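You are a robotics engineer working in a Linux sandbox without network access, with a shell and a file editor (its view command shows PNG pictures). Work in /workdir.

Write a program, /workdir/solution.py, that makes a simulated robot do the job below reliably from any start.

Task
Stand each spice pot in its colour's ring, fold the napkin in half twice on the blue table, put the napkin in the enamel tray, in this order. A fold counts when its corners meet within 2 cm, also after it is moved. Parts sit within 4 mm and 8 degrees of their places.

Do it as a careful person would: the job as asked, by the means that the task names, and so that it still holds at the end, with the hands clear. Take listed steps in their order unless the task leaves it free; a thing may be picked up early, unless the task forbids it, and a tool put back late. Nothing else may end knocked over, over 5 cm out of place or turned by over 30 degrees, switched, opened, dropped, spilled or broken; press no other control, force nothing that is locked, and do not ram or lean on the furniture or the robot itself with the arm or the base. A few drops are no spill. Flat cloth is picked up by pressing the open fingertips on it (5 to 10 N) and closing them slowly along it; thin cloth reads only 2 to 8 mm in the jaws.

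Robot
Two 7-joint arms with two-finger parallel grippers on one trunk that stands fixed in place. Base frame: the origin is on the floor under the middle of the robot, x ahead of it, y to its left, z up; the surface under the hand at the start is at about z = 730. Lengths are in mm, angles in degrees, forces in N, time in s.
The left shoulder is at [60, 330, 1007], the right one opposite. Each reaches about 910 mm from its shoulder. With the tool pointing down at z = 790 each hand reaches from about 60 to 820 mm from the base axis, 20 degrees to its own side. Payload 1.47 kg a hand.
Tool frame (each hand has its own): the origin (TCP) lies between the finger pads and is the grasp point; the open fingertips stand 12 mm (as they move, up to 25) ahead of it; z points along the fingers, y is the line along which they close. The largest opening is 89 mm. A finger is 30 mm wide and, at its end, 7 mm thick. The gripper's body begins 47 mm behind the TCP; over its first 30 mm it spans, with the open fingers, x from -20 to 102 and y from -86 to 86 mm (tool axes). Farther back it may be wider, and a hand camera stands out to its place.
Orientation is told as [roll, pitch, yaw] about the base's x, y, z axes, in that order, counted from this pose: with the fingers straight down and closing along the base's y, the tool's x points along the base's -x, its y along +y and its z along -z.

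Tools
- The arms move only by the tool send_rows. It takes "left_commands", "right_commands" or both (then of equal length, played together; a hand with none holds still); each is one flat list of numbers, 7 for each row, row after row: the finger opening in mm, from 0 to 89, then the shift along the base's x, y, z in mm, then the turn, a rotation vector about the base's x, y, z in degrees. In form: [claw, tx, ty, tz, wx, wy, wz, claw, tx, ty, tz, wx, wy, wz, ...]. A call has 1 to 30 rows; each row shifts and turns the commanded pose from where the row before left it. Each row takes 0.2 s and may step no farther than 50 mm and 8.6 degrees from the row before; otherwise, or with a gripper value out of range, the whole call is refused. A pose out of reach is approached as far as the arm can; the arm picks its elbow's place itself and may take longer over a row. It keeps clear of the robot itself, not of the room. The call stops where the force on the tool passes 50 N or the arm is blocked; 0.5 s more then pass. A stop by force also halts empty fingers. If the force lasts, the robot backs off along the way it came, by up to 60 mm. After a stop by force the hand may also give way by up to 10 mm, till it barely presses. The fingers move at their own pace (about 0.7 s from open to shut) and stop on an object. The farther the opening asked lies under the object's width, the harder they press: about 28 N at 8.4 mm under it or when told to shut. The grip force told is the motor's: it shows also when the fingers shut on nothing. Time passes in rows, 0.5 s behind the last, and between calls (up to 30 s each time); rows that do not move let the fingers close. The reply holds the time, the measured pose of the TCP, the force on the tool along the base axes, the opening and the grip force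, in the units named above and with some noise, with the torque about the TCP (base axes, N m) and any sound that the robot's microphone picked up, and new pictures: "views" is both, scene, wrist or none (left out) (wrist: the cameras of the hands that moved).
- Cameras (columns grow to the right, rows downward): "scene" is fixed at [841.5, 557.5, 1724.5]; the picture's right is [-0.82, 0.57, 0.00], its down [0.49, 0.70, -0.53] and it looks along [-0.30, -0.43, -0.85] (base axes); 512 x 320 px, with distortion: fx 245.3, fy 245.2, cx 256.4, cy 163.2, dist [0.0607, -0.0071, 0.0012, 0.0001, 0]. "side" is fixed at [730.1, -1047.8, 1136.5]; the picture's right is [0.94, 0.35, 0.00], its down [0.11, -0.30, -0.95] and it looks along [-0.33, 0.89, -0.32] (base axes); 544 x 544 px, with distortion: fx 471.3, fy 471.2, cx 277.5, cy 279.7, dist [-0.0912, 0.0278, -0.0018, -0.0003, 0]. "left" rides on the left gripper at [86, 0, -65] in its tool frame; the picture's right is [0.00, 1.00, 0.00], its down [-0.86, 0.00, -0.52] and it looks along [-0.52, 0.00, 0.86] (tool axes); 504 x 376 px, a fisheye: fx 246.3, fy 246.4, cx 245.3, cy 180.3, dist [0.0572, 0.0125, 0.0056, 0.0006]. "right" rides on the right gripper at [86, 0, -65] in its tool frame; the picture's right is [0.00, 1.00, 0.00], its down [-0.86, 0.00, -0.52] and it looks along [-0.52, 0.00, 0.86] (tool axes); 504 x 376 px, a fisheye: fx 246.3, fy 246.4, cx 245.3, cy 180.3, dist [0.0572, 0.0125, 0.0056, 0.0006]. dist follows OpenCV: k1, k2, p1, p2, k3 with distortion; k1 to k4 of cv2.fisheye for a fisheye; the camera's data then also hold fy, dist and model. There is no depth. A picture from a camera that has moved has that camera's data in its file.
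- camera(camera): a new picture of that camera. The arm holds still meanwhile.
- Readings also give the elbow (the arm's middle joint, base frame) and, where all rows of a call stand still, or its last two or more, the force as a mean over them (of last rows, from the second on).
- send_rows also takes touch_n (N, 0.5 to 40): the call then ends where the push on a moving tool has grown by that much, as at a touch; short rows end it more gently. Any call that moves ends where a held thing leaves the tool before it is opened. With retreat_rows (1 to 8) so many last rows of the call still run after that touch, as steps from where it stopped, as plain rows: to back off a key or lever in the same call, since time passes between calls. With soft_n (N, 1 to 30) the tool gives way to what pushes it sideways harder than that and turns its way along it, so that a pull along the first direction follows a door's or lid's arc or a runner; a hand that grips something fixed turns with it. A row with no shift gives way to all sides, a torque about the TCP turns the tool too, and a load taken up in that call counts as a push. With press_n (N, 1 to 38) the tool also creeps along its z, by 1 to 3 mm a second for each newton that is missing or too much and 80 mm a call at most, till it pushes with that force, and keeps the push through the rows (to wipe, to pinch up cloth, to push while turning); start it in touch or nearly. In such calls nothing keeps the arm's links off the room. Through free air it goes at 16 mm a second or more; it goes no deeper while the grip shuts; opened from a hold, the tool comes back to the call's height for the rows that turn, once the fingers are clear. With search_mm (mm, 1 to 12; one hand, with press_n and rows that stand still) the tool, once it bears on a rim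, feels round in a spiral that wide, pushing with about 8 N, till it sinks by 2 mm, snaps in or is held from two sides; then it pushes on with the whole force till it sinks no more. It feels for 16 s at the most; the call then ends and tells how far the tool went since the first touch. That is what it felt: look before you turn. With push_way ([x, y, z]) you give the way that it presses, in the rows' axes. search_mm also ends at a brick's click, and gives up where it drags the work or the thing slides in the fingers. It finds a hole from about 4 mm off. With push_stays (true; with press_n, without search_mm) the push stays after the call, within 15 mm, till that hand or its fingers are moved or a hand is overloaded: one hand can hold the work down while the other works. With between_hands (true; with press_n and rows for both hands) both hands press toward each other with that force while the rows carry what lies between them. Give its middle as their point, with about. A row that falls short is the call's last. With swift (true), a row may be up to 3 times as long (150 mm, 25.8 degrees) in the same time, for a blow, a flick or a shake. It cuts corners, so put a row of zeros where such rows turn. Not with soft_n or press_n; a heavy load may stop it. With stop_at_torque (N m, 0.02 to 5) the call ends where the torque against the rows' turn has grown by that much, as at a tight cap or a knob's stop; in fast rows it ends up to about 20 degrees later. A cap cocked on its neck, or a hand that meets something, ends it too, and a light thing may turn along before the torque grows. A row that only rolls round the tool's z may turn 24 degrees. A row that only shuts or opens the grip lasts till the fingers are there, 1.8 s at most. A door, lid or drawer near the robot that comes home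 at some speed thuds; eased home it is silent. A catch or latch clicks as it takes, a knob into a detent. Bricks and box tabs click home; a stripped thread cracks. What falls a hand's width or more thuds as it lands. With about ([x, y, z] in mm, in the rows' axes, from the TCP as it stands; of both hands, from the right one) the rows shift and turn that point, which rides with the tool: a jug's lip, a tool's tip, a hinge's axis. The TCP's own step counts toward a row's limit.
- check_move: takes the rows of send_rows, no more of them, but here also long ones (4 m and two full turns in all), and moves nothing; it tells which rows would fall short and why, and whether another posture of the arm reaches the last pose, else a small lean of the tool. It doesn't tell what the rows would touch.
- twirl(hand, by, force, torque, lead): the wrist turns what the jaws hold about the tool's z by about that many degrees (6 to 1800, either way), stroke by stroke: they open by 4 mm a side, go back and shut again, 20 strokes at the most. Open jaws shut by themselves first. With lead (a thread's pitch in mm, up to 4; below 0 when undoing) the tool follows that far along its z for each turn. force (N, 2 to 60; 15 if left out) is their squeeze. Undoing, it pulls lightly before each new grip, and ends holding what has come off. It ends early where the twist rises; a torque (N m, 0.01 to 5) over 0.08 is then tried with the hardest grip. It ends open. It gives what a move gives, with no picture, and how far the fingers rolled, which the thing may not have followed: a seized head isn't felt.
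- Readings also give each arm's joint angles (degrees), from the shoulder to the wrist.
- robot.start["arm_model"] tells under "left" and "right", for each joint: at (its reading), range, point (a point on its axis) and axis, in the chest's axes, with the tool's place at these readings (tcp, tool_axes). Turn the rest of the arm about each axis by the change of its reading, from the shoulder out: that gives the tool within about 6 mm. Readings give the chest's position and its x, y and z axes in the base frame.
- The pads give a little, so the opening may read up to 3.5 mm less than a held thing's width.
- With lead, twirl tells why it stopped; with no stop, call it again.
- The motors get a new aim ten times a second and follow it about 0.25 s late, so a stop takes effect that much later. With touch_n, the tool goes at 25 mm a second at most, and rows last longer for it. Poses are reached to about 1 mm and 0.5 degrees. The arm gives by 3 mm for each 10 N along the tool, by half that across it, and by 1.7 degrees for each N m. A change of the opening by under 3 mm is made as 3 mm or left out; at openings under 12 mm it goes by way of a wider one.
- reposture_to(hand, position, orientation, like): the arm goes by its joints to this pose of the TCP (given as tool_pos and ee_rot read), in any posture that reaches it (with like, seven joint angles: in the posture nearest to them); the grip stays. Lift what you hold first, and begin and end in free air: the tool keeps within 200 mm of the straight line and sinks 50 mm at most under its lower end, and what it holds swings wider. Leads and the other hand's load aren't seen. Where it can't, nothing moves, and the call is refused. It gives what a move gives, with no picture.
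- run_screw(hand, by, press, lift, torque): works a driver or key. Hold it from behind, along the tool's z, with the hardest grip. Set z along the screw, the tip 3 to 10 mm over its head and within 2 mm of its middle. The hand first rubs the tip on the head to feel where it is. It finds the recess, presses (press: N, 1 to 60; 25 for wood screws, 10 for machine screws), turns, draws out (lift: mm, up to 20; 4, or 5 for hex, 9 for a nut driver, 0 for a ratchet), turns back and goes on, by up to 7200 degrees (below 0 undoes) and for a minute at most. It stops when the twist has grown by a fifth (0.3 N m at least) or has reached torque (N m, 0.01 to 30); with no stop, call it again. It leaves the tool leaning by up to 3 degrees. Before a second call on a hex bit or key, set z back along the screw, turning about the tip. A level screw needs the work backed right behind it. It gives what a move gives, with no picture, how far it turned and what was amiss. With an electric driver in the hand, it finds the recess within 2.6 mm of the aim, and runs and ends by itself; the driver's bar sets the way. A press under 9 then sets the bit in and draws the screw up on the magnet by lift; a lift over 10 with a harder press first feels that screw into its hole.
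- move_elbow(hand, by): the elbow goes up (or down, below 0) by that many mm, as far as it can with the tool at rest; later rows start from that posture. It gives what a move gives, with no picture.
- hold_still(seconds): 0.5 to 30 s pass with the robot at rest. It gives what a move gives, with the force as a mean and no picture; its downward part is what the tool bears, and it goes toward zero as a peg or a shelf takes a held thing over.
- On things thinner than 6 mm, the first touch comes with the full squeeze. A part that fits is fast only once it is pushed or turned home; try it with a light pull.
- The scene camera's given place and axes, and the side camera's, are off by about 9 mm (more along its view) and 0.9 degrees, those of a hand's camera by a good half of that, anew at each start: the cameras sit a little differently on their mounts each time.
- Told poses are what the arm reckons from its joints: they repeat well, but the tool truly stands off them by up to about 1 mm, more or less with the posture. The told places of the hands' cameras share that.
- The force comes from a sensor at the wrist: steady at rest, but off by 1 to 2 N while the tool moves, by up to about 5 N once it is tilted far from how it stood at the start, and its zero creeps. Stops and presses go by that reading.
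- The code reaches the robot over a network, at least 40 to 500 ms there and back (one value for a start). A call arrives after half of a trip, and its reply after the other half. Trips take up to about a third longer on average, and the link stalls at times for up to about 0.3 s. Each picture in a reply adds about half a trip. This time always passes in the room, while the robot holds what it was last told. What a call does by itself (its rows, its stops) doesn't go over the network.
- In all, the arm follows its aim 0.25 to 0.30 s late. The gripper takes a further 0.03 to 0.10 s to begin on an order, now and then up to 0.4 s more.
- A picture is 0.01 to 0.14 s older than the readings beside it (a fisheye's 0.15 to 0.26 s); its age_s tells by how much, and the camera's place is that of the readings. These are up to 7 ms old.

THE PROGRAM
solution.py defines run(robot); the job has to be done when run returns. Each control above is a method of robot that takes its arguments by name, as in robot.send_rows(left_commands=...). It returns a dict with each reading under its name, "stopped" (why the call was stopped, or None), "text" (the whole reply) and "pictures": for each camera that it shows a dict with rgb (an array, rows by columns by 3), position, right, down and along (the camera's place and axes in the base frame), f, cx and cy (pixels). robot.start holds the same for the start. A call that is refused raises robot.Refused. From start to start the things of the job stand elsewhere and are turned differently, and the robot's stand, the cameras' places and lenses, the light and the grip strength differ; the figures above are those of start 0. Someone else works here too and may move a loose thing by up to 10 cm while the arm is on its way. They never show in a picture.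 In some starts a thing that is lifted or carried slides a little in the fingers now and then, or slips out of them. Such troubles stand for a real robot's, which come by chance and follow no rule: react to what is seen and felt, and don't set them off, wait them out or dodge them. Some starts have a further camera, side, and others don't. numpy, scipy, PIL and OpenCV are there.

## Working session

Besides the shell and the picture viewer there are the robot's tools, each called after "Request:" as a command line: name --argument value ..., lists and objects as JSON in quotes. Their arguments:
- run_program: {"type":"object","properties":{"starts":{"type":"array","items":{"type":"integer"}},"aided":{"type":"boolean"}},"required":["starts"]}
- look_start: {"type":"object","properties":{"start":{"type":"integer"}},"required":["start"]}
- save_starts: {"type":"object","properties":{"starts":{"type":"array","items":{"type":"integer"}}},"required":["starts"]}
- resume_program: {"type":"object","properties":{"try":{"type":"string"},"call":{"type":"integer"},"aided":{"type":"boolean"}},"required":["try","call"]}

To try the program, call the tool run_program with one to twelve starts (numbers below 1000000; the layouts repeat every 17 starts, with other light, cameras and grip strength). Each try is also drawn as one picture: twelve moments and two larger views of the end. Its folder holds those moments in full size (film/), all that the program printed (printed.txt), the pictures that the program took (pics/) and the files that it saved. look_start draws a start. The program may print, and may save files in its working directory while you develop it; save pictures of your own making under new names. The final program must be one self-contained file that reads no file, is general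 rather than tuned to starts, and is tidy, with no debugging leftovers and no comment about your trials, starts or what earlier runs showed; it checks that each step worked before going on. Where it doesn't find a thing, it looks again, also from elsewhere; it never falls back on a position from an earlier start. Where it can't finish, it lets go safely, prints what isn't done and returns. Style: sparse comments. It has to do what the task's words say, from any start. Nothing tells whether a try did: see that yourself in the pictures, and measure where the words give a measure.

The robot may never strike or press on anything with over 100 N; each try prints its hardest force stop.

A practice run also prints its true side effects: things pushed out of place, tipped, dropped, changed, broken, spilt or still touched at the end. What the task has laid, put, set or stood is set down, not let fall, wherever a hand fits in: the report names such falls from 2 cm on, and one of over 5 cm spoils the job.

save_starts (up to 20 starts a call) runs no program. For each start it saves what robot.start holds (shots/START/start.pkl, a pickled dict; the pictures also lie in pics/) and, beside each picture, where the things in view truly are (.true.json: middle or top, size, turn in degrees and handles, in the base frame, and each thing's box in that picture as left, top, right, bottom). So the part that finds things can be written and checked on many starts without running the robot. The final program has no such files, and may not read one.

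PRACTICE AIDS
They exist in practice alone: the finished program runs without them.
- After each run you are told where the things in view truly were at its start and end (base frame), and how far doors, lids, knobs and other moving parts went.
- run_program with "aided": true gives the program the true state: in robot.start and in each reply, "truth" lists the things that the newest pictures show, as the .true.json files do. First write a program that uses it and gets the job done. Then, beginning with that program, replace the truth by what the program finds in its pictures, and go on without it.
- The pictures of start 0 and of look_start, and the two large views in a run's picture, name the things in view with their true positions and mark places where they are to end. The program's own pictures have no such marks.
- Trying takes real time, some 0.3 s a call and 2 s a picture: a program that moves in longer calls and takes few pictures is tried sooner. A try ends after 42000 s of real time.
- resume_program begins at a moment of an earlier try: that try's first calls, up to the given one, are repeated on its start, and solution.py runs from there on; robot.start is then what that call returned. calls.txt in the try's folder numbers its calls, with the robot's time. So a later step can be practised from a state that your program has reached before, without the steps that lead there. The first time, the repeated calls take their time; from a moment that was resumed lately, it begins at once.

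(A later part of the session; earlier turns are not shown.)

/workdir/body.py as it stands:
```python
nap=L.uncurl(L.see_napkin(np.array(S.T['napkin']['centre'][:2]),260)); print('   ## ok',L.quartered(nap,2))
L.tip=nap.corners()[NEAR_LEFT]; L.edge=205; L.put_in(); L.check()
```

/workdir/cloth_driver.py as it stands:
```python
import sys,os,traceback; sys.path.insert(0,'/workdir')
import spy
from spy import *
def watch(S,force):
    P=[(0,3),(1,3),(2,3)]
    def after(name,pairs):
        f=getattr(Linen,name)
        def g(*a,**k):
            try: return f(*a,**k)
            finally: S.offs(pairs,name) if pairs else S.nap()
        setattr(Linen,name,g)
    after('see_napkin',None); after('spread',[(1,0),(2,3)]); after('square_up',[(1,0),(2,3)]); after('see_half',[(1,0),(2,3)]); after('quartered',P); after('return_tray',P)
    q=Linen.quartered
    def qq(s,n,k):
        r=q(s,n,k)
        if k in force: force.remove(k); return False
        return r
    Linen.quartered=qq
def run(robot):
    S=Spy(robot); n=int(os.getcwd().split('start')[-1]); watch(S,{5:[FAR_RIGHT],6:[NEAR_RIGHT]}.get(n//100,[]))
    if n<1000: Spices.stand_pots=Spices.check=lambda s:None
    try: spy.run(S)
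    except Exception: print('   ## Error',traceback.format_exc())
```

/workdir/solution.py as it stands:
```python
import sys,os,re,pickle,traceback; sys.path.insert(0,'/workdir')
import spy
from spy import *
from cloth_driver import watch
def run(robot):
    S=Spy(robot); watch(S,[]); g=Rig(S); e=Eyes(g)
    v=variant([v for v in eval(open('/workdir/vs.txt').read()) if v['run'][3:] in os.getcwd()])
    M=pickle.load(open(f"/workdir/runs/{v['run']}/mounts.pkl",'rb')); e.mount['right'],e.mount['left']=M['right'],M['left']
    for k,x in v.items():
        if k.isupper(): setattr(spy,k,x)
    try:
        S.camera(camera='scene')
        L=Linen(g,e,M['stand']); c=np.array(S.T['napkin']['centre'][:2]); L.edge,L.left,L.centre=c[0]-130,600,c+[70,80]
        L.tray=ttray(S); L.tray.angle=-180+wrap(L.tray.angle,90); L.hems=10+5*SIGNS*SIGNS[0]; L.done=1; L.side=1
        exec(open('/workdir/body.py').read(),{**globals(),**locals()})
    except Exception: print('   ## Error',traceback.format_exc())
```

```bash
cd /workdir && ls -la m[0-9]_*.py solution.py sol_146.py && wc -l m[0-9]_*.py && grep -n "def scoop" -A75 m[0-9]_*.py | head -150
```

```text
-rw-r--r-- 1 agent agent  9120 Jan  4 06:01 m1_motion.py
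-rw-r--r-- 1 agent agent  7931 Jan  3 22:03 m2_sight.py
-rw-r--r-- 1 agent agent 10070 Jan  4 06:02 m3_pots.py
-rw-r--r-- 1 agent agent 18865 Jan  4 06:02 m4_spices.py
-rw-r--r-- 1 agent agent  9449 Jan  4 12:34 m5_linen.py
-rw-r--r-- 1 agent agent 13617 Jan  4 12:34 m6_cloth.py
-rw-r--r-- 1 agent agent 18927 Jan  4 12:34 m7_job.py
-rw-r--r-- 1 agent agent   750 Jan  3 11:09 m8_run.py
-rw-r--r-- 1 agent agent 85047 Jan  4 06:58 sol_146.py
-rw-r--r-- 1 agent agent   891 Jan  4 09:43 solution.py
  230 m1_motion.py
  147 m2_sight.py
  180 m3_pots.py
  362 m4_spices.py
  169 m5_linen.py
  234 m6_cloth.py
  343 m7_job.py
   25 m8_run.py
 1690 total
m6_cloth.py:82:    def scoop(self, ends, inward, caught):
m6_cloth.py-83-        """One finger pins the doubled cloth inside its edge; the other, a step lower, brings both layers' edges in from outside."""
m6_cloth.py-84-        along = unit(ends[0] - ends[1])
m6_cloth.py-85-        pins = [end - SIDE[h] * MARGIN * along + DEEP * inward for h, end in zip(HANDS, ends)]
m6_cloth.py-86-        angles, opening = [heading(along), heading(-along)], DEEP + 11
m6_cloth.py-87-
m6_cloth.py-88-        def pose(k, width, step=0, z=0):
m6_cloth.py-89-            return tips(pins[k] - inward * width / 2, z + step / 2, angles[k], width, lean_for(step, width), heading(inward))
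m6_cloth.py-90-
m6_cloth.py-91-        self.hover([p - inward * opening / 2 for p in pins], angles, opening)
m6_cloth.py-92-        for step, hands in SCOOPS:
m6_cloth.py-93-            self.close(partial(pose, step=step), opening, TABLE + 1, 9, hands)
m6_cloth.py-94-            if caught():
m6_cloth.py-95-                return
m6_cloth.py-96-            self.rig.move({"left": [pose(0, width, z=TABLE + 7) for width in np.linspace(13, opening, 7)]})
m6_cloth.py-97-        raise Trouble("the fingers caught only the upper layer")
m6_cloth.py-98-
m6_cloth.py-99-    def abreast(self, hand, span, middle, z, angle, opening=0):
m6_cloth.py-100-        """A hand's pose, `angle` being the heading from the right hand to the left."""
m6_cloth.py-101-        return self.rig.reaching(hand, middle + SIDE[hand] * span / 2 * way(angle), z, angle + 90 - 90 * SIDE[hand], opening)
m6_cloth.py-102-
m6_cloth.py-103-    def travel(self, path, span, step):
m6_cloth.py-104-        return self.rig.move({h: [self.abreast(h, span, *stop) for stop in path] for h in HANDS}, step=step)
m6_cloth.py-105-
m6_cloth.py-106-    def carry(self, path, span, step=25):
m6_cloth.py-107-        moved = self.travel(path, span, step)
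m6_cloth.py-108-        need(self.holds(), "the napkin slipped from the fingers")
m6_cloth.py-109-        need(moved, "the hands were stopped while carrying the napkin")
m6_cloth.py-110-
m6_cloth.py-111-    def tauten(self):
m6_cloth.py-112-        apart = at(unit(self.fingertips("left") - self.fingertips("right")), 0) * 3
m6_cloth.py-113-        count = int(np.clip((NAPKIN - self.span()) / 6, 1, 30))
m6_cloth.py-114-        self.rig.rows({h: [[0, *(SIDE[h] * apart), 0, 0, 0]] * count for h in HANDS}, touch_n=2)
m6_cloth.py-115-        need(self.holds(), "the napkin slipped from the fingers")
m6_cloth.py-116-        return self.span() - 3
m6_cloth.py-117-
m6_cloth.py-118-    def lay(self, end, ahead, length):
m6_cloth.py-119-        """Hangs the held edge out taut and draws the cloth down along `ahead`, until the hands are low over `end`."""
m6_cloth.py-120-        start = end - ahead * (length + 15)
m6_cloth.py-121-        self.carry([(start - 20 * ahead, TABLE + length + 26, 90)], self.span(), step=45)
m6_cloth.py-122-        span = self.tauten()
m6_cloth.py-123-        stops = [(-25, length + 4), (30, length - 24), (length - 25, 40), (length + 22, 30)]
m6_cloth.py-124-        self.carry([(start + s * ahead, TABLE + z, 90) for s, z in stops], span, step=35)
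m6_cloth.py-125-        return span
m6_cloth.py-126-
m6_cloth.py-127-    def drop_edge(self, end, ahead, span):
m6_cloth.py-128-        """Lets go of an edge that was laid down turned over."""
m6_cloth.py-129-        rig = self.rig
m6_cloth.py-130-        self.carry([(end + 15 * ahead, TABLE + 12, 90)], span)
m6_cloth.py-131-        rig.grip(HANDS, 50)
m6_cloth.py-132-        rig.move({h: [(rig.place(h) + at(20 * ahead, 60),)] for h in HANDS})
m6_cloth.py-133-
m6_cloth.py-134-    def smooth_edge(self, end, forward, span):
m6_cloth.py-135-        """Lets go of an edge by undoing its pinches on the table."""
m6_cloth.py-136-        rig = self.rig
m6_cloth.py-137-        self.carry([(end, TABLE + 2, 90)], span, step=10)
m6_cloth.py-138-        rig.rows({h: [[0, *STILL]] * 3 for h in HANDS}, press_n=8)
m6_cloth.py-139-        widths = [0, *range(12, 43, 6)]
m6_cloth.py-140-        rig.rows({h: [[b, forward * (b - a) / 2, SIDE[h] * (b - a) / 6, reach_of_tips(b) - reach_of_tips(a), 0, 0, 0]
m6_cloth.py-141-                      for a, b in zip(widths, widths[1:])] + [[widths[-1], *STILL]] for h in HANDS}, press_n=8)
m6_cloth.py-142-        rig.rows({h: [[widths[-1], 0, 0, dz, 0, 0, 0] for dz in (10, 30, 30)] for h in HANDS})
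m6_cloth.py-143-
m6_cloth.py-144-    def stretch(self, ends, inward, shifts):
m6_cloth.py-145-        """Presses the ends of an edge flat and draws them along the table by `shifts`."""
m6_cloth.py-146-        rig, along = self.rig, unit(ends[0] - ends[1])
m6_cloth.py-147-        spots = [end - SIDE[h] * 14 * along + 21 * inward for h, end in zip(HANDS, ends)]
m6_cloth.py-148-        angles = [heading(along), heading(-along)]
m6_cloth.py-149-        self.hover(spots, angles, 24)
m6_cloth.py-150-        self.alight([tips(s, TABLE, a, 24) for s, a in zip(spots, angles)], 6)
m6_cloth.py-151-        rig.rows({h: [[24, *STILL]] * 5 for h in HANDS}, press_n=7)
m6_cloth.py-152-        rig.rows({h: [[24, *(shift / 6), 0, 0, 0, 0]] * 6 + [[24, *STILL]] * 8 for h, shift in zip(HANDS, shifts)}, press_n=9)
m6_cloth.py-153-        rig.rows({h: [[24, 0, 0, dz, 0, 0, 0] for dz in (10, 40, 40)] for h in HANDS})
m6_cloth.py-154-
m6_cloth.py-155-    def double(self, ends, crease, ahead):
m6_cloth.py-156-        """Lifts the cloth by the ends of its middle line till its halves hang together, and lays it down so."""
m6_cloth.py-157-        along, end = unit(ends[0] - ends[1]), crease - 36 * ahead
```

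```bash
cd /workdir && grep -n "edge_caught" m[0-9]_*.py && grep -n "def edge_caught" -A30 m[0-9]_*.py && grep -n "def fold_again" -A70 m[0-9]_*.py
```

```text
m7_job.py:252:    def edge_caught(self, inward):
m7_job.py:263:        cloth.scoop(corners[FAR_LEFT] + np.outer([0, 166], back), -left, partial(self.edge_caught, inward))
m7_job.py:252:    def edge_caught(self, inward):
m7_job.py-253-        """Whether the table is bare beside the left fingers, where the edge lay."""
m7_job.py-254-        view = self.eyes.view("left")
m7_job.py-255-        beside = view.read(view.tint, self.cloth.fingertips("left") + (grid(12, 1) + [2, 19]) @ inward, TABLE + 1)
m7_job.py-256-        print("   ## beside", np.mean(beside[..., 0] - beside[..., 1] > 0.2))
m7_job.py-257-        return np.mean(beside[..., 0] - beside[..., 1] > 0.2) < 0.16
m7_job.py-258-
m7_job.py-259-    def fold_again(self):
m7_job.py-260-        cloth, napkin = self.cloth, self.see_half()
m7_job.py-261-        corners = napkin.corners()
m7_job.py-262-        back, left = inward = self.inward(corners, FAR_RIGHT)
m7_job.py-263-        cloth.scoop(corners[FAR_LEFT] + np.outer([0, 166], back), -left, partial(self.edge_caught, inward))
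m7_job.py-264-        span = cloth.raise_edge(heading(-back))
m7_job.py-265-        landing, path = corners[FAR_RIGHT] + [MARGIN - 2 + span / 2, FLAP] @ inward, []
m7_job.py-266-        for _ in range(4):
m7_job.py-267-            arc = cloth.arc(landing, heading(-back) + LEAD)  # the stiff crease needs the longer way
m7_job.py-268-            cloth.carry(path + arc, span)
m7_job.py-269-            short = self.see_lag(inward) + [0, OVERLAP]
m7_job.py-270-            if np.abs(short).max() < 5:
m7_job.py-271-                break
m7_job.py-272-            landing, path = landing - np.clip(0.85 * short, -25, 25) @ inward, arc[3::-1]
m7_job.py-273-        cloth.sweep_edge(-left, span)
m7_job.py-274-        napkin = self.uncurl(self.see_napkin(landing + 30 * left, 260))
m7_job.py-275-        self.insist(napkin and self.quartered(napkin, FAR_RIGHT), "the second fold's corners do not meet")
m7_job.py-276-        self.tip = napkin.corners()[NEAR_LEFT]
m7_job.py-277-
m7_job.py-278-    def uncurl(self, napkin):
m7_job.py-279-        """Strokes the folded napkin's top corner out while it lies short or turned back."""
m7_job.py-280-        for stroke, angle in ((self.cloth.unroll, 22), (self.cloth.brush, 18)):
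m7_job.py-281-            if not napkin or napkin.sides().max() > 200 or not self.parting(napkin, FAR_RIGHT, self.hems[NEAR_LEFT])[1]:
m7_job.py-282-                break
m7_job.py:259:    def fold_again(self):
m7_job.py-260-        cloth, napkin = self.cloth, self.see_half()
m7_job.py-261-        corners = napkin.corners()
m7_job.py-262-        back, left = inward = self.inward(corners, FAR_RIGHT)
m7_job.py-263-        cloth.scoop(corners[FAR_LEFT] + np.outer([0, 166], back), -left, partial(self.edge_caught, inward))
m7_job.py-264-        span = cloth.raise_edge(heading(-back))
m7_job.py-265-        landing, path = corners[FAR_RIGHT] + [MARGIN - 2 + span / 2, FLAP] @ inward, []
m7_job.py-266-        for _ in range(4):
m7_job.py-267-            arc = cloth.arc(landing, heading(-back) + LEAD)  # the stiff crease needs the longer way
m7_job.py-268-            cloth.carry(path + arc, span)
m7_job.py-269-            short = self.see_lag(inward) + [0, OVERLAP]
m7_job.py-270-            if np.abs(short).max() < 5:
m7_job.py-271-                break
m7_job.py-272-            landing, path = landing - np.clip(0.85 * short, -25, 25) @ inward, arc[3::-1]
m7_job.py-273-        cloth.sweep_edge(-left, span)
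m7_job.py-274-        napkin = self.uncurl(self.see_napkin(landing + 30 * left, 260))
m7_job.py-275-        self.insist(napkin and self.quartered(napkin, FAR_RIGHT), "the second fold's corners do not meet")
m7_job.py-276-        self.tip = napkin.corners()[NEAR_LEFT]
m7_job.py-277-
m7_job.py-278-    def uncurl(self, napkin):
m7_job.py-279-        """Strokes the folded napkin's top corner out while it lies short or turned back."""
m7_job.py-280-        for stroke, angle in ((self.cloth.unroll, 22), (self.cloth.brush, 18)):
m7_job.py-281-            if not napkin or napkin.sides().max() > 200 or not self.parting(napkin, FAR_RIGHT, self.hems[NEAR_LEFT])[1]:
m7_job.py-282-                break
m7_job.py-283-            corners = napkin.corners()
m7_job.py-284-            back, left = self.inward(corners, FAR_RIGHT)
m7_job.py-285-            stroke(corners[FAR_RIGHT] + 8 * back, heading(-left) + angle)
m7_job.py-286-            napkin, self.stroked = self.see_napkin(napkin.middle - 15 * back, 260), True
m7_job.py-287-        return napkin
m7_job.py-288-
m7_job.py-289-    def see_tip(self):
m7_job.py-290-        """Notes where the folded napkin's closed corner is; gives the way it points."""
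m7_job.py-291-        view = self.look(self.tip, 400)
m7_job.py-292-        napkin = view and find_napkin(view, self.tip, 270, lambda p: self.on_table(p) | (self.tray.inset(p) > -4), TABLE + 4, 0.5)
m7_job.py-293-        need(napkin, "the napkin was not found")
m7_job.py-294-        corners = napkin.corners()
m7_job.py-295-        k = np.linalg.norm(corners - self.tip, axis=1).argmin()
m7_job.py-296-        self.tip = corners[k]
m7_job.py-297-        return heading(corners[k] - corners[k - 2])
m7_job.py-298-
m7_job.py-299-    def put_in(self):
m7_job.py-300-        if self.tray.inset(self.tip) < 65 and (self.tip - self.tray.centre) @ way(COURSE) < 0:
m7_job.py-301-            self.slide_tray(Tray(self.tip + 275 * way(COURSE), COURSE - 225))
m7_job.py-302-        out = self.see_tip()
m7_job.py-303-        try:
m7_job.py-304-            self.cloth.drag_in(self.tip, out, self.tray)
m7_job.py-305-        finally:
m7_job.py-306-            if self.rig.place("left")[2] < RIM + 50:
m7_job.py-307-                self.tip = self.cloth.fingertips("left") + 15 * way(COURSE)
m7_job.py-308-
m7_job.py-309-    def set_down(self):
m7_job.py-310-        """Leaves the hands empty and clear; a napkin that still hangs from one is laid on the table first."""
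m7_job.py-311-        rig = self.rig
m7_job.py-312-        holders = [h for h in HANDS if self.cloth.holds([h]) and rig.place(h)[2] > TABLE + 130][:1]
m7_job.py-313-        for hand in sorted(HANDS, key=lambda h: h in holders):
m7_job.py-314-            if hand in holders:
m7_job.py-315-                rig.rest(HANDS[hand == "left"])
m7_job.py-316-                self.cloth.lay_alone(hand, self.centre)
m7_job.py-317-            elif self.cloth.holds([hand]):
m7_job.py-318-                rig.go(hand, at(rig.place(hand), min(rig.place(hand)[2], TABLE + 40)), touch_n=3)
m7_job.py-319-            rig.grip([hand], max(rig.claw[hand], 35))
m7_job.py-320-            rig.rise([hand])
m7_job.py-321-
m7_job.py-322-    def check(self):
m7_job.py-323-        self.see_tray(self.tray)
m7_job.py-324-        view = self.look(self.tray.centre, 260)
m7_job.py-325-        napkin = view and find_napkin(view, self.tray.centre, 200, lambda places: self.tray.inset(places) > -60, TRAY_FLOOR + 4, 0.5)
m7_job.py-326-        self.insist(napkin and self.tray.inset(napkin.outline).min() > -5, "the napkin does not lie within the tray")
m7_job.py-327-        self.insist(self.quartered(napkin, NEAR_RIGHT), "the napkin's corners have drifted apart in the tray")
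m7_job.py-328-
m7_job.py-329-    def fold_and_put_away(self):
```

```bash
cd /workdir && sed -n 1,82p m6_cloth.py && sed -n 155,234p m6_cloth.py && cat comb_driver.py build.py
```

```text
ELBOW, COURSE = 140, 56
DEEP, MARGIN, FLAP, LEAD, OVERLAP = 44, 12, 52, 5, 3
OUT = np.array([1.0, 0.0])
DESCENT = ((156, 92), (86, 92), (36, 58), (8, 36), (0, 28), (0, 19), (0, 11))
SCOOPS = ((0.5, HANDS), (2, ["left"]), (3.5, ["left"]), (5, ["left"]))
ASTRAY = "a hand could not get over the napkin"


def lean_for(step, opening):
    """The lean that sets one fingertip a step lower than the other."""
    return np.degrees(np.arcsin(step / (max(opening, 16) + 7)))


class Cloth:
    """Two-handed work on the napkin. Pairs of points list the left hand's first."""

    def __init__(self, rig):
        self.rig = rig

    def holds(self, hands=HANDS):
        return all(0.5 < self.rig.gap(h) < 16 for h in hands)

    def span(self):
        return norm(self.fingertips("left") - self.fingertips("right"))

    def middle(self):
        return (self.fingertips("left") + self.fingertips("right")) / 2

    def fingertips(self, hand):
        return (self.rig.place(hand) + self.rig.axes(hand)[:, 2] * reach_of_tips(0))[:2]

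    def hover(self, spots, angles, opening):
        """Both hands come to stand over their spots."""
        rig, z = self.rig, TABLE + 110
        rig.rise(HANDS)
        if any(norm(self.fingertips(h) - s) > 90 or abs(wrap(heading(rig.axes(h)[:, 0]) - a)) > 45
               for h, s, a in zip(HANDS, spots, angles)):
            if abs(wrap(angles[0])) < 45:
                self.line_up(spots, angles, z + 30)
            else:
                if norm(rig.place("right")[:2] - spots[0]) < 260:
                    rig.rest("right")
                for hand, spot, angle in zip(HANDS, [spots[0], spots[1] - [0, 60]], angles):
                    need(rig.swing(hand, *rig.reaching(hand, spot, z + 30, angle)[:2]), ASTRAY)
        need(rig.move({h: [rig.reaching(h, s, z, a, opening)] for h, s, a in zip(HANDS, spots, angles)}), ASTRAY)

    def line_up(self, spots, angles, z):
        """One hand behind the other: the left elbow must stand outward to pass over the right wrist."""
        rig = self.rig
        rig.rest("right")
        need(rig.swing("left", *tips(spots[0], z, angles[0])[:2], elbow=ELBOW), ASTRAY)
        need(rig.swing("right", *tips([spots[1][0], min(spots[1][1] - 200, -100)], z, angles[1])[:2], wrist=-100), ASTRAY)

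    def alight(self, poses, z):
        """The hands feel their way down till they are z above their poses."""
        goals = {h: [(place + z * UP, axes, opening)] for h, (place, axes, opening) in zip(HANDS, poses)}
        self.rig.move(goals, touch_n=10)
        need(all(norm(self.rig.place(h) - goals[h][0][0]) < 8 for h in goals), "the fingers could not be set on the napkin")

    def close(self, pose, opening, floor, force, hands=HANDS):
        """Presses the open fingertips down and shuts them slowly; pose(k, width) is hand k's pose."""
        rig = self.rig
        self.alight([pose(k, opening) for k in range(len(hands))], floor + 3)
        rig.rows({h: [[opening, *STILL]] * 4 for h in hands}, press_n=force)
        widths = np.linspace(opening, 16, int(round((opening - 16) / 6)) + 1)
        rows = {h: [] for h in hands}
        for k, hand in enumerate(hands):
            rows[hand] += [row(pose(k, wide), pose(k, narrow)) for wide, narrow in zip(widths, widths[1:])]
            drift = (pose(k, 10)[0] - pose(k, 16)[0]) * [1, 1, 0]
            rows[hand] += [[0, *drift, 0, 0, 0]] * 2 + [[0, *STILL]] * 6
        rig.rows(rows, press_n=force)
        rig.rows({h: [[0, 0, 0, 1.8, 0, 0, 0]] * 4 + [[0, *STILL]] * 3 for h in hands})  # the fingers jam while they bear
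        need(self.holds(), "a pinch caught no cloth")

    def pinch(self, spots, inward, opening=46, floor=TABLE + 1, lean=0, force=8):
        """Both fingers of each hand stand on the cloth and close along `inward`."""
        angles = [heading(across(n) * np.sign(across(n) @ (s - np.mean(spots, 0)))) for s, n in zip(spots, inward)]
        self.hover(spots, angles, opening)
        self.close(lambda k, width: tips(spots[k], width / 2 * np.sin(np.radians(lean)), angles[k], width,
                                         lean, heading(inward[k])), opening, floor, force)

    def scoop(self, ends, inward, caught):
    def double(self, ends, crease, ahead):
        """Lifts the cloth by the ends of its middle line till its halves hang together, and lays it down so."""
        along, end = unit(ends[0] - ends[1]), crease - 36 * ahead
        self.pinch([ends[0] - 14 * along, ends[1] + 14 * along], [across(along)] * 2)
        self.carry([(self.middle(), TABLE + 175, heading(along))], self.span(), 35)
        self.drop_edge(end, ahead, self.lay(end, ahead, 149))

    def arc(self, landing, angle):
        """The way of a turned edge from its highest point down to `landing`."""
        return [(landing + s * way(angle + 90), TABLE + z, angle) for s, z in DESCENT]

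    def raise_edge(self, angle):
        """Begins to turn the scooped edge over; gives the hands' span."""
        start, span = self.middle(), self.span()
        self.carry([(start + s * way(angle - 90), TABLE + z, angle) for s, z in ((8, 21), (33, 55))], span)
        return span

    def sweep_edge(self, ahead, span):
        """Lets go of a turned edge, sweeps its flap over and strokes it out."""
        middle, angle = self.middle(), heading(self.fingertips("left") - self.fingertips("right"))
        sweep = [(6, 0, 12), (12, 0, 24), (20, 8, 24), (50, 8, 24), (55, 50, 24), (-26, 50, 24), (-26, -3, 24)]
        for stops in (sweep[:2], sweep[2:]):
            self.travel([(middle + ahead * s, TABLE + 9 + dz, angle, width) for s, dz, width in stops], span, 20)
        self.stroke_out(HANDS, [tips(ahead * width / 2, 0, 0, width) for width in range(24, 79, 6)], 8)

    def stroke_out(self, hands, poses, force):
        """One finger pins the cloth while the other strokes the edge out."""
        rig, first, last = self.rig, poses[0][2], poses[-1][2]
        rig.rows({h: [[first, *STILL]] * 4 for h in hands}, press_n=force)
        rig.rows({h: [row(a, b) for a, b in zip(poses, poses[1:])] + [[last, *STILL]] * 10 for h in hands}, press_n=force)
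        rig.rows({h: [[last, 0, 0, dz, 0, 0, 0] for dz in (10, 30, 40)] for h in hands})

    def unroll(self, corner, course):
        """The left hand strokes a turned-back flap out along `course`, toward the corner."""
        for depth in (152, 107):
            poses = [tips(corner + (width / 2 - depth) * way(course), TABLE + 1, course + 90, width, lean_for(1.5, width), course)
                     for width in range(14, 81, 6)]
            need(self.rig.go("left", poses[0][0] + 50 * UP, *poses[0][1:]), ASTRAY)
            self.alight(poses[:1], 7)
            self.stroke_out(["left"], poses, 6)

    def brush(self, corner, course):
        """The left fingertips brush the top layer along `course`, as far as the corner."""
        stops = ((145, 50, 0), (145, 7, 0), (7, 6, 0), (7, 15, 0), (7, 18, 30), (7, 20, 30), (7, 50, 30))
        poses = [tips(corner - depth * way(course), TABLE + z, course + 90, width) for depth, z, width in stops]
        need(self.rig.go("left", *poses[0]), ASTRAY)
        self.rig.move({"left": poses[1:]}, step=10)

    def lay_alone(self, hand, middle):
        """One hand lays what it holds across the table."""
        rig = self.rig
        rig.move({hand: [rig.reaching(hand, middle + [0, SIDE[hand] * y], TABLE + z, SIDE[hand] * 90)
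                         for y, z in ((-130, 340), (-60, 280), (130, 40), (150, 8))]}, step=35)

    def squeeze(self, corner, out, floor):
        """The left fingers stand on either side of a corner that points along `out`, and gather it; gives their place and heading."""
        rig, spot = self.rig, corner - 25 * way(out)
        angle = rig.bearing("left", spot) + 50 + wrap(out - rig.bearing("left", spot) - 50, 180)
        poses = [tips(spot, floor, angle, width) for width in np.linspace(84, 16, 12)]
        rig.rise(["left"])
        need(rig.swing("left", poses[0][0] + 120 * UP, poses[0][1]) and rig.go("left", poses[0][0] + 32 * UP, *poses[0][1:])
             and rig.go("left", poses[0][0] + 4 * UP, touch_n=5), ASTRAY)
        rig.rows({"left": [[84, *STILL]] * 5}, press_n=4)
        rig.rows({"left": [row(a, b) for a, b in zip(poses, poses[1:])] + [[0, *STILL]] * 8}, press_n=4)
        rig.rows({"left": [[0, 0, 0, 1, 0, 0, 0]] * 4 + [[0, *STILL]] * 3})
        need(self.holds(["left"]), "a pinch caught no cloth")
        return spot, angle

    def drag_in(self, corner, out, tray):
        """Draws the folded napkin by its closed corner over a corner of the tray, its loose corners trailing."""
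        rig, outside = self.rig, tray.inset(corner) < 0
        spot, angle = self.squeeze(corner, out, TABLE if outside else TRAY_FLOOR)
        course = COURSE - wrap(COURSE - tray.angle - 45, 90)
        twist, ahead = wrap(course - out), way(course)
        path = [tips(spot + 20 * way(course + twist / 4), TABLE + 15, angle + twist / 4),
                tips(spot + 60 * way(course + twist / 8), RIM + 12, angle + twist * 2 / 3)] * int(outside)
        path += [tips(tray.centre + s * ahead, RIM + z, angle + twist) for s, z in ((-150, 18), (0, 16), (70, -4), (95, -17))
                 if s > min((spot - tray.centre) @ ahead, 90)]
        need(rig.move({"left": path}, step=12) and self.holds(["left"]), "the napkin slipped from the fingers")
        rig.rows({"left": [[width, *STILL] for width in (15, 30, 45)] + [[45, 0, 0, 30, 0, 0, 0]] * 3})
import sys,os,re,pickle,traceback; sys.path.insert(0,'/workdir')
import spy
from spy import *
from cloth_driver import watch
def run(robot):
    S=Spy(robot); watch(S,[]); g=Rig(S); e=Eyes(g)
    v=variant([v for v in eval(open('/workdir/vs.txt').read()) if v['run'][3:] in os.getcwd()])
    M=pickle.load(open(f"/workdir/runs/{v['run']}/mounts.pkl",'rb')); e.mount['right'],e.mount['left']=M['right'],M['left']
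    for k,x in v.items():
        if k.isupper(): setattr(spy,k,x)
    try:
        S.camera(camera='scene')
        L=Linen(g,e,M['stand']); c=np.array(S.T['napkin']['centre'][:2]); L.edge,L.left,L.centre=c[0]-130,600,c+[70,80]
        L.tray=ttray(S); L.tray.angle=-180+wrap(L.tray.angle,90); L.hems=10+5*SIGNS*SIGNS[0]; L.done=1; L.side=1
        exec(open('/workdir/body.py').read(),{**globals(),**locals()})
    except Exception: print('   ## Error',traceback.format_exc())
import glob,re
parts=[re.sub(r'^ *print\("   ## .*\n','',open(f).read(),flags=re.M).strip('\n') for f in sorted(glob.glob('m[0-9]_*.py'))]
open('solution.py','w').write('\n\n\n'.join(parts)+'\n')
```

```bash
cd /workdir && sed -n 1,252p m7_job.py && sed -n 326,343p m7_job.py && cat m8_run.py
```

```text
NEAR_LEFT, FAR_LEFT, FAR_RIGHT, NEAR_RIGHT = range(4)
MEET = 20 + 6  # the task's measure and the sight's own error
PATIENCE = 1100
SIGNS = np.array([[1, -1], [-1, -1], [-1, 1], [1, 1]])


class Linen:
    """Takes the napkin from the tray, spreads and folds it near the table's edge, and puts it back."""

    def __init__(self, rig, eyes, stand):
        self.rig, self.eyes, self.cloth, self.stand = rig, eyes, Cloth(rig), stand[:2]
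        self.tray = self.home = None
        self.done, self.side, self.stroked = 0, -1, False

    def look(self, spot, distance=440):
        """A view of this spot; a near one is from straight above."""
        self.rig.rest("right")
        self.rig.rise(["left"])
        if self.rig.claw["left"] != OPEN:
            self.rig.grip(["left"], OPEN)
        slant, tilt = (26, 0) if distance > 380 else (15, 15)
        return self.eyes.look("left", at(spot, TABLE), distance, -self.rig.bearing("left", spot), slant, tilt)

    def survey(self):
        """Finds the table's edges and the tray, and chooses where to work."""
        eyes = self.eyes
        for view in filter(None, (self.look(spot, 400) for spot in [(380, 50), (380, 420), (580, 300)])):
            eyes.chart(view)
        labels, _ = ndi.label(ndi.binary_opening(eyes.bare, iterations=2))
        top = eyes.places[labels == 1 + np.bincount(labels.ravel())[1:].argmax()]
        self.edge, self.left = np.sort(top[:, 0])[60] + 5, np.sort(top[:, 1])[-40] - 5
        clear = STAND + 35 + NAPKIN / 2
        if self.stand[1] + clear > 175:
            self.push_stand(40)
        middle = max(self.stand[1] + clear, min(35, self.left - 485))
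        self.centre = np.array([max(250, self.edge + 25) + NAPKIN / 2, middle])
        self.see_tray(Tray([580, 290], -90))
        print("   ## plan", self.edge, self.left, self.centre)

    def push_stand(self, by):
        """Makes room: eases the spice stand to the right with two fingertips."""
        rig, start = self.rig, self.stand + [0, STAND + 20]
        poses = [tips(start - [0, s], TABLE + z, 90, 50, 8, -90) for s, z in ((0, 130), (0, 30), (0, 4), (by + 9, 4), (by, 4), (by, 130))]
        if rig.swing("left", *poses[0][:2]) and rig.move({"left": poses[1:3]}, touch_n=4):
            rig.move({"left": poses[3:]}, step=8)
            self.stand = self.stand - [0, by]

    def see_tray(self, guess):
        for shift in ([0, 0], [-120, 0], [100, 100], [0, -180]):
            view = self.look(guess.centre + shift, 400)
            if found := view and find_tray(view, guess, 210):
                self.tray = found
                print("   ## tray", found.centre, found.angle)
                return view
        raise Trouble("the tray was not found")

    def take_tray(self):
        """The left hand takes the tray by a wall."""
        rig = self.rig
        for _ in range(5):
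            guess = self.tray
            rig.rise(["left"])
            need(rig.swing("left", *guess.handle(RIM + 150)[:2]), "the hand could not get over the tray")
            self.tray = find_tray(self.eyes.view("left"), guess, 110)
            if self.tray is None:
                self.see_tray(guess)
            elif norm(self.tray.centre - guess.centre) < 25:
                print("   ## tray", self.tray.centre, self.tray.angle)
                if rig.move({"left": [self.tray.handle(RIM + 46, 24)]}) and rig.move({"left": [self.tray.handle(RIM + 14)]}, touch_n=6):
                    rig.grip(["left"], 0)
                    if 1.5 < rig.gap("left") < 9:
                        return
                rig.grip(["left"], 24)
                rig.rise(["left"])
                rig.grip(["left"], OPEN)
        raise Trouble("the fingers did not get round the tray's wall")

    def slide_tray(self, end):
        """Slides the tray to `end`, turning it well clear of the table's edges; gives a view of it there."""
        rig = self.rig
        for _ in range(4):
            self.take_tray()
            self.home, tray = self.home or self.tray, self.tray
            path = [end]
            if abs(end.angle - tray.angle) > 25:
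                x, y = (tray.centre + end.centre) / 2
                path.insert(0, Tray([max(x, self.edge + 180), min(y, self.left - 170)], (tray.angle + end.angle) / 2 - 10))
            rig.move({"left": [pose.handle(RIM + 14.5) for pose in path]}, step=20)
            axes = rig.axes("left")
            angle = tray.angle + wrap(heading(axes[:, 0]) - 90 - tray.angle)
            rig.grip(["left"], 24)
            view = self.see_tray(Tray(rig.place("left")[:2] + TRAY * way(angle), angle))
            if norm(self.tray.centre - end.centre) < 12 and abs(self.tray.angle - end.angle) < 6:
                return view
        raise Trouble("the tray did not follow the hand")

    def on_table(self, places):
        return ((places[..., 0] > self.edge + 6) & (places[..., 1] < self.left - 6) & (self.tray.inset(places) < -3)
                & (np.linalg.norm(places - self.stand, axis=-1) > STAND + 8))

    def see_napkin(self, spot=None, distance=440):
        """The napkin as it lies on the table, or None."""
        spot = self.centre if spot is None else spot
        for _ in range(3):
            view = self.look(spot, distance)
            napkin = view and find_napkin(view, spot, 300, self.on_table)
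            if not napkin or napkin.whole:
                break
            spot = napkin.middle
        print("   ## napkin", napkin and (round(napkin.area, 2), napkin.whole, napkin.corners().round().astype(int).tolist()))
        return napkin

    def lift_out(self):
        """Brings the tray near, takes the napkin by its near corners and draws it out onto the table."""
        cloth = self.cloth
        view = self.slide_tray(Tray([self.edge + 140, min(max(385, self.centre[1] + 280), 430, self.left - 175)], -180))
        tray = self.tray
        napkin = find_napkin(view, tray.centre, 150, lambda places: tray.inset(places) > -5, TRAY_FLOOR + 2, 0.5)
        need(napkin, "the napkin was not found")
        axes = np.array([way(tray.angle), way(tray.angle - 90)])
        corners = [axes @ (napkin.extreme([1, SIDE[h]] @ axes) - tray.centre) for h in HANDS]
        print("   ## in tray", np.array(corners).round().tolist(), napkin.area)
        spots = [tray.centre + [min(u - 31, 77), SIDE[h] * np.clip(SIDE[h] * v - 14, 66, 92)] @ axes for h, (u, v) in zip(HANDS, corners)]
        cloth.pinch(spots, [-axes[0]] * 2, 42, TRAY_FLOOR + 1, lean=3, force=9)
        middle, span = cloth.middle(), cloth.span()
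        cloth.carry([(middle, TABLE + 85, 90)], span, 45)
        cloth.carry([(middle + [20, -40], TABLE + 250, 90), (middle + [30, -140], TABLE + 330, 90)], span + 50 * (napkin.area > 0.33), 45)
        end = np.array([self.centre[0] + 145, max(min(self.centre[1], tray.centre[1] - TRAY - 175), self.stand[1] + STAND + 192)])
        cloth.drop_edge(end, OUT, cloth.lay(end, OUT, 300))
        self.side = -1

    def best_edge(self, napkin, side):
        """The two corners to lift next, the left first: the napkin's own if they show, and rather those on this `side` along x."""
        choices = []
        for (score, left), (other, right) in permutations(napkin.points(), 2):
            skew, inward = abs(wrap(heading(left - right) - 90)), across(unit(right - left))
            inward *= np.sign(inward @ (napkin.middle - left))
            if skew < 60 and 150 < norm(left - right) < NAPKIN + 12:
                beyond = max(((left - napkin.outline) @ inward).max() - 25, 0)
                choices.append((score + other + 0.5 * (inward[0] * side < 0) - skew / 90 - beyond / 100, left, right, inward))
        need(choices, "no edge of the napkin could be taken")
        return max(choices, key=lambda choice: choice[0])[1:]

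    def lay_again(self, napkin):
        """Lifts the napkin by one edge and lays it out."""
        cloth = self.cloth
        *corners, inward = self.best_edge(napkin, self.side)
        spots, closings = zip(*(napkin.hold(corner, inward) for corner in corners))
        print("   ## edge", np.array(corners).round().tolist(), np.array(spots).round().tolist(), [round(heading(c)) for c in closings])
        cloth.pinch(spots, closings)
        side, angle, middle, span = -np.sign(inward[0]), heading(spots[0] - spots[1]), cloth.middle(), cloth.span() - 10
        end = self.centre + [130 if side > 0 else -117, 0]
        cloth.carry([(middle, TABLE + 50, angle), ((middle + end - [side * 309, 0]) / 2, TABLE + 200, (angle + 90) / 2)], span, 45)
        cloth.smooth_edge(end, side, cloth.lay(end, side * OUT, 294))
        self.side = -side

    def spread(self):
        """Leaves the napkin flat and square to the table, and the tray out of its way."""
        for _ in range(9):
            napkin, clear = self.see_napkin(), self.centre[1] + NAPKIN / 2 + TRAY + 45
            if not napkin:
                self.lift_out()
            elif self.tray.centre[1] < clear - 8:
                self.slide_tray(Tray([self.edge + 140, clear + 5], -180))
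            elif napkin.flat() and np.abs(np.abs(napkin.corners() - self.centre) - NAPKIN / 2).max() < 45:
                return napkin
            else:
                self.lay_again(napkin)
        raise Trouble("the napkin could not be spread out")

    def inward(self, corners, k):
        """The two square ways into the napkin from corner k: along x, then along y."""
        ahead = unit(corners[FAR_LEFT] + corners[FAR_RIGHT] - corners[NEAR_LEFT] - corners[NEAR_RIGHT])
        ahead = unit(ahead + across(unit(corners[NEAR_RIGHT] + corners[FAR_RIGHT] - corners[NEAR_LEFT] - corners[FAR_LEFT])))
        return np.array([ahead, across(ahead)]) * SIGNS[k][:, None]

    def see_hems(self, napkin):
        """Notes for each corner of the flat napkin how far from its two edges the first stripes lie."""
        corners, even, votes = napkin.corners(), NAPKIN % PITCH / 2, 0
        for k, corner in enumerate(corners):
            inward = self.inward(corners, k)
            hems = [d @ (napkin.stripes(corner + 42 * inward.sum(0), heading(d))[2] - corner) for d in inward]
            votes += SIGNS[k] * wrap(np.array(hems) - even, PITCH)
        print("   ## hems", votes / 4)
        self.hems = even + STRIPE / 2 * SIGNS * np.sign(votes)

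    def parting(self, napkin, k, hems):
        return napkin.parting(self.inward(napkin.corners(), k), hems, 0 if self.stroked else 11)

    def see_lag(self, inward):
        """While the turned edge is held low: how far short of the corner ahead the left hand's corner would fall."""
        view, tip = self.eyes.view("left"), self.cloth.fingertips("left")
        below = find_napkin(view, tip - 50 * inward[1], 65, lambda p: self.on_table(p) & ((tip - p) @ inward[1] > 10), least=50)
        above = find_napkin(view, tip + [-30, 100] @ inward, 110, lambda p: self.on_table(p) & ((p - tip) @ inward[1] > 10), TABLE + 7, least=500)
        if not (below and above):
            return np.array([0, -25])  # the fingers hide that corner
        corner, stripe = below.extreme(-inward.sum(0)), above.stripes(tip + [8, 30] @ inward, heading(inward[1]), 10)[2]
        short = inward @ (tip - corner) - [MARGIN, DEEP]
        rough = (short[1] + 2 * ((above.outline - corner) @ inward[1]).max() - NAPKIN - 26) / 2
        short[1] = rough + wrap(inward[1] @ (stripe - corner) - self.hems[NEAR_LEFT, 1] - rough, PITCH)
        print("   ## lag", corner, inward @ (tip - corner), short, round(rough))
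        return short

    def slack(self, napkin):
        """How far each corner of the flat napkin must be drawn for it to lie square and without puckers."""
        corners, shifts = napkin.corners(), np.zeros((4, 2))
        ahead, left = axes = self.inward(corners, NEAR_RIGHT)
        places = corners @ left
        shifts[:, 1] = (places.max() + places.min()) / 2 - SIGNS[:, 1] * (NAPKIN / 2 + 1) - places
        for side in ([NEAR_LEFT, FAR_LEFT], [NEAR_RIGHT, FAR_RIGHT]):
            middle = corners[side].mean(0) + 14 * SIGNS[side[0], 1] * left
            off = wrap(ahead @ (napkin.stripes(middle, heading(ahead))[2] - middle) + NAPKIN / 2 - self.hems[side[0], 0], PITCH)
            shifts[side, 0] = -SIGNS[side, 0] * np.clip(NAPKIN / 2 - 3 - np.abs((corners[side] - middle) @ ahead - off), 0, 20)
        return shifts @ axes

    def square_up(self, napkin):
        self.see_hems(napkin)
        for leeway in (8, 13):
            for ends in ([NEAR_LEFT, NEAR_RIGHT], [FAR_LEFT, FAR_RIGHT]):
                corners, shifts = napkin.corners(), self.slack(napkin)[ends]
                print("   ## shifts", shifts.round().astype(int).tolist())
                if np.abs(shifts).max() > leeway:
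                    self.cloth.stretch(corners[ends], self.inward(corners, ends[0])[0], shifts)
                    napkin = self.see_napkin()
                    need(napkin and napkin.flat(), "the napkin does not lie flat")
        return napkin

    def fold_once(self):
        corners = self.square_up(self.spread()).corners()
        self.cloth.double([corners[:2].mean(0), corners[2:].mean(0)], self.centre - [140, 0], -OUT)
        self.side, self.stroked = 1, False

    def see_half(self):
        napkin = self.see_napkin(self.centre - [55, 0], 360)
        print("   ## half", napkin and napkin.sides())
        self.insist(napkin and np.abs(napkin.sides() - [168, 340] * 2).max() < 20
                    and max(self.parting(napkin, k, self.hems[k])[0] for k in (FAR_LEFT, FAR_RIGHT)) < MEET,
                    "the first fold's corners do not meet")
        return napkin

    def insist(self, good, what):
        """Unless all is good, the folding begins anew."""
        self.done *= bool(good)
        need(good, what)

    def quartered(self, napkin, k):
        """Whether the napkin is folded twice with its corners together at the outline's corner k."""
        print("   ## quarter", napkin.sides())
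        return (130 < napkin.sides().min() and napkin.sides().max() < 190
                and self.parting(napkin, k, self.hems[NEAR_LEFT, ::1 if k == FAR_RIGHT else -1])[0] < MEET)

    def edge_caught(self, inward):
        self.insist(napkin and self.tray.inset(napkin.outline).min() > -5, "the napkin does not lie within the tray")
        self.insist(self.quartered(napkin, NEAR_RIGHT), "the napkin's corners have drifted apart in the tray")

    def fold_and_put_away(self):
        self.survey()
        steps, end = [self.fold_once, self.fold_again, self.put_in, self.check], self.rig.state["t"] + PATIENCE
        while self.done < len(steps):
            try:
                steps[self.done]()
                self.done += 1
            except Trouble as trouble:
                print("Trouble:", trouble)
                self.set_down()
                need(self.rig.state["t"] < end, f"the napkin is not folded in the tray: {trouble}")

    def return_tray(self):
        if self.home:
            self.slide_tray(self.home)
def run(robot):
    rig, undone = Rig(robot), []
    eyes = Eyes(rig)
    spices = Spices(rig, eyes)

    def attempt(step):
        try:
            step()
            return True
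        except (Trouble, robot.Refused) as trouble:
            undone.append(str(trouble))
            return False

    if attempt(spices.calibrate):
        standing = attempt(spices.stand_pots)
        linen = Linen(rig, eyes, spices.stand)
        attempt(linen.fold_and_put_away)
        attempt(linen.return_tray)
        if standing:
            attempt(spices.check)
    else:
        undone.append("neither the pots nor the napkin were touched")
    for hand in HANDS:
        rig.rest(hand)
    print("Not done: " + "; ".join(undone) if undone else "Done.")
```

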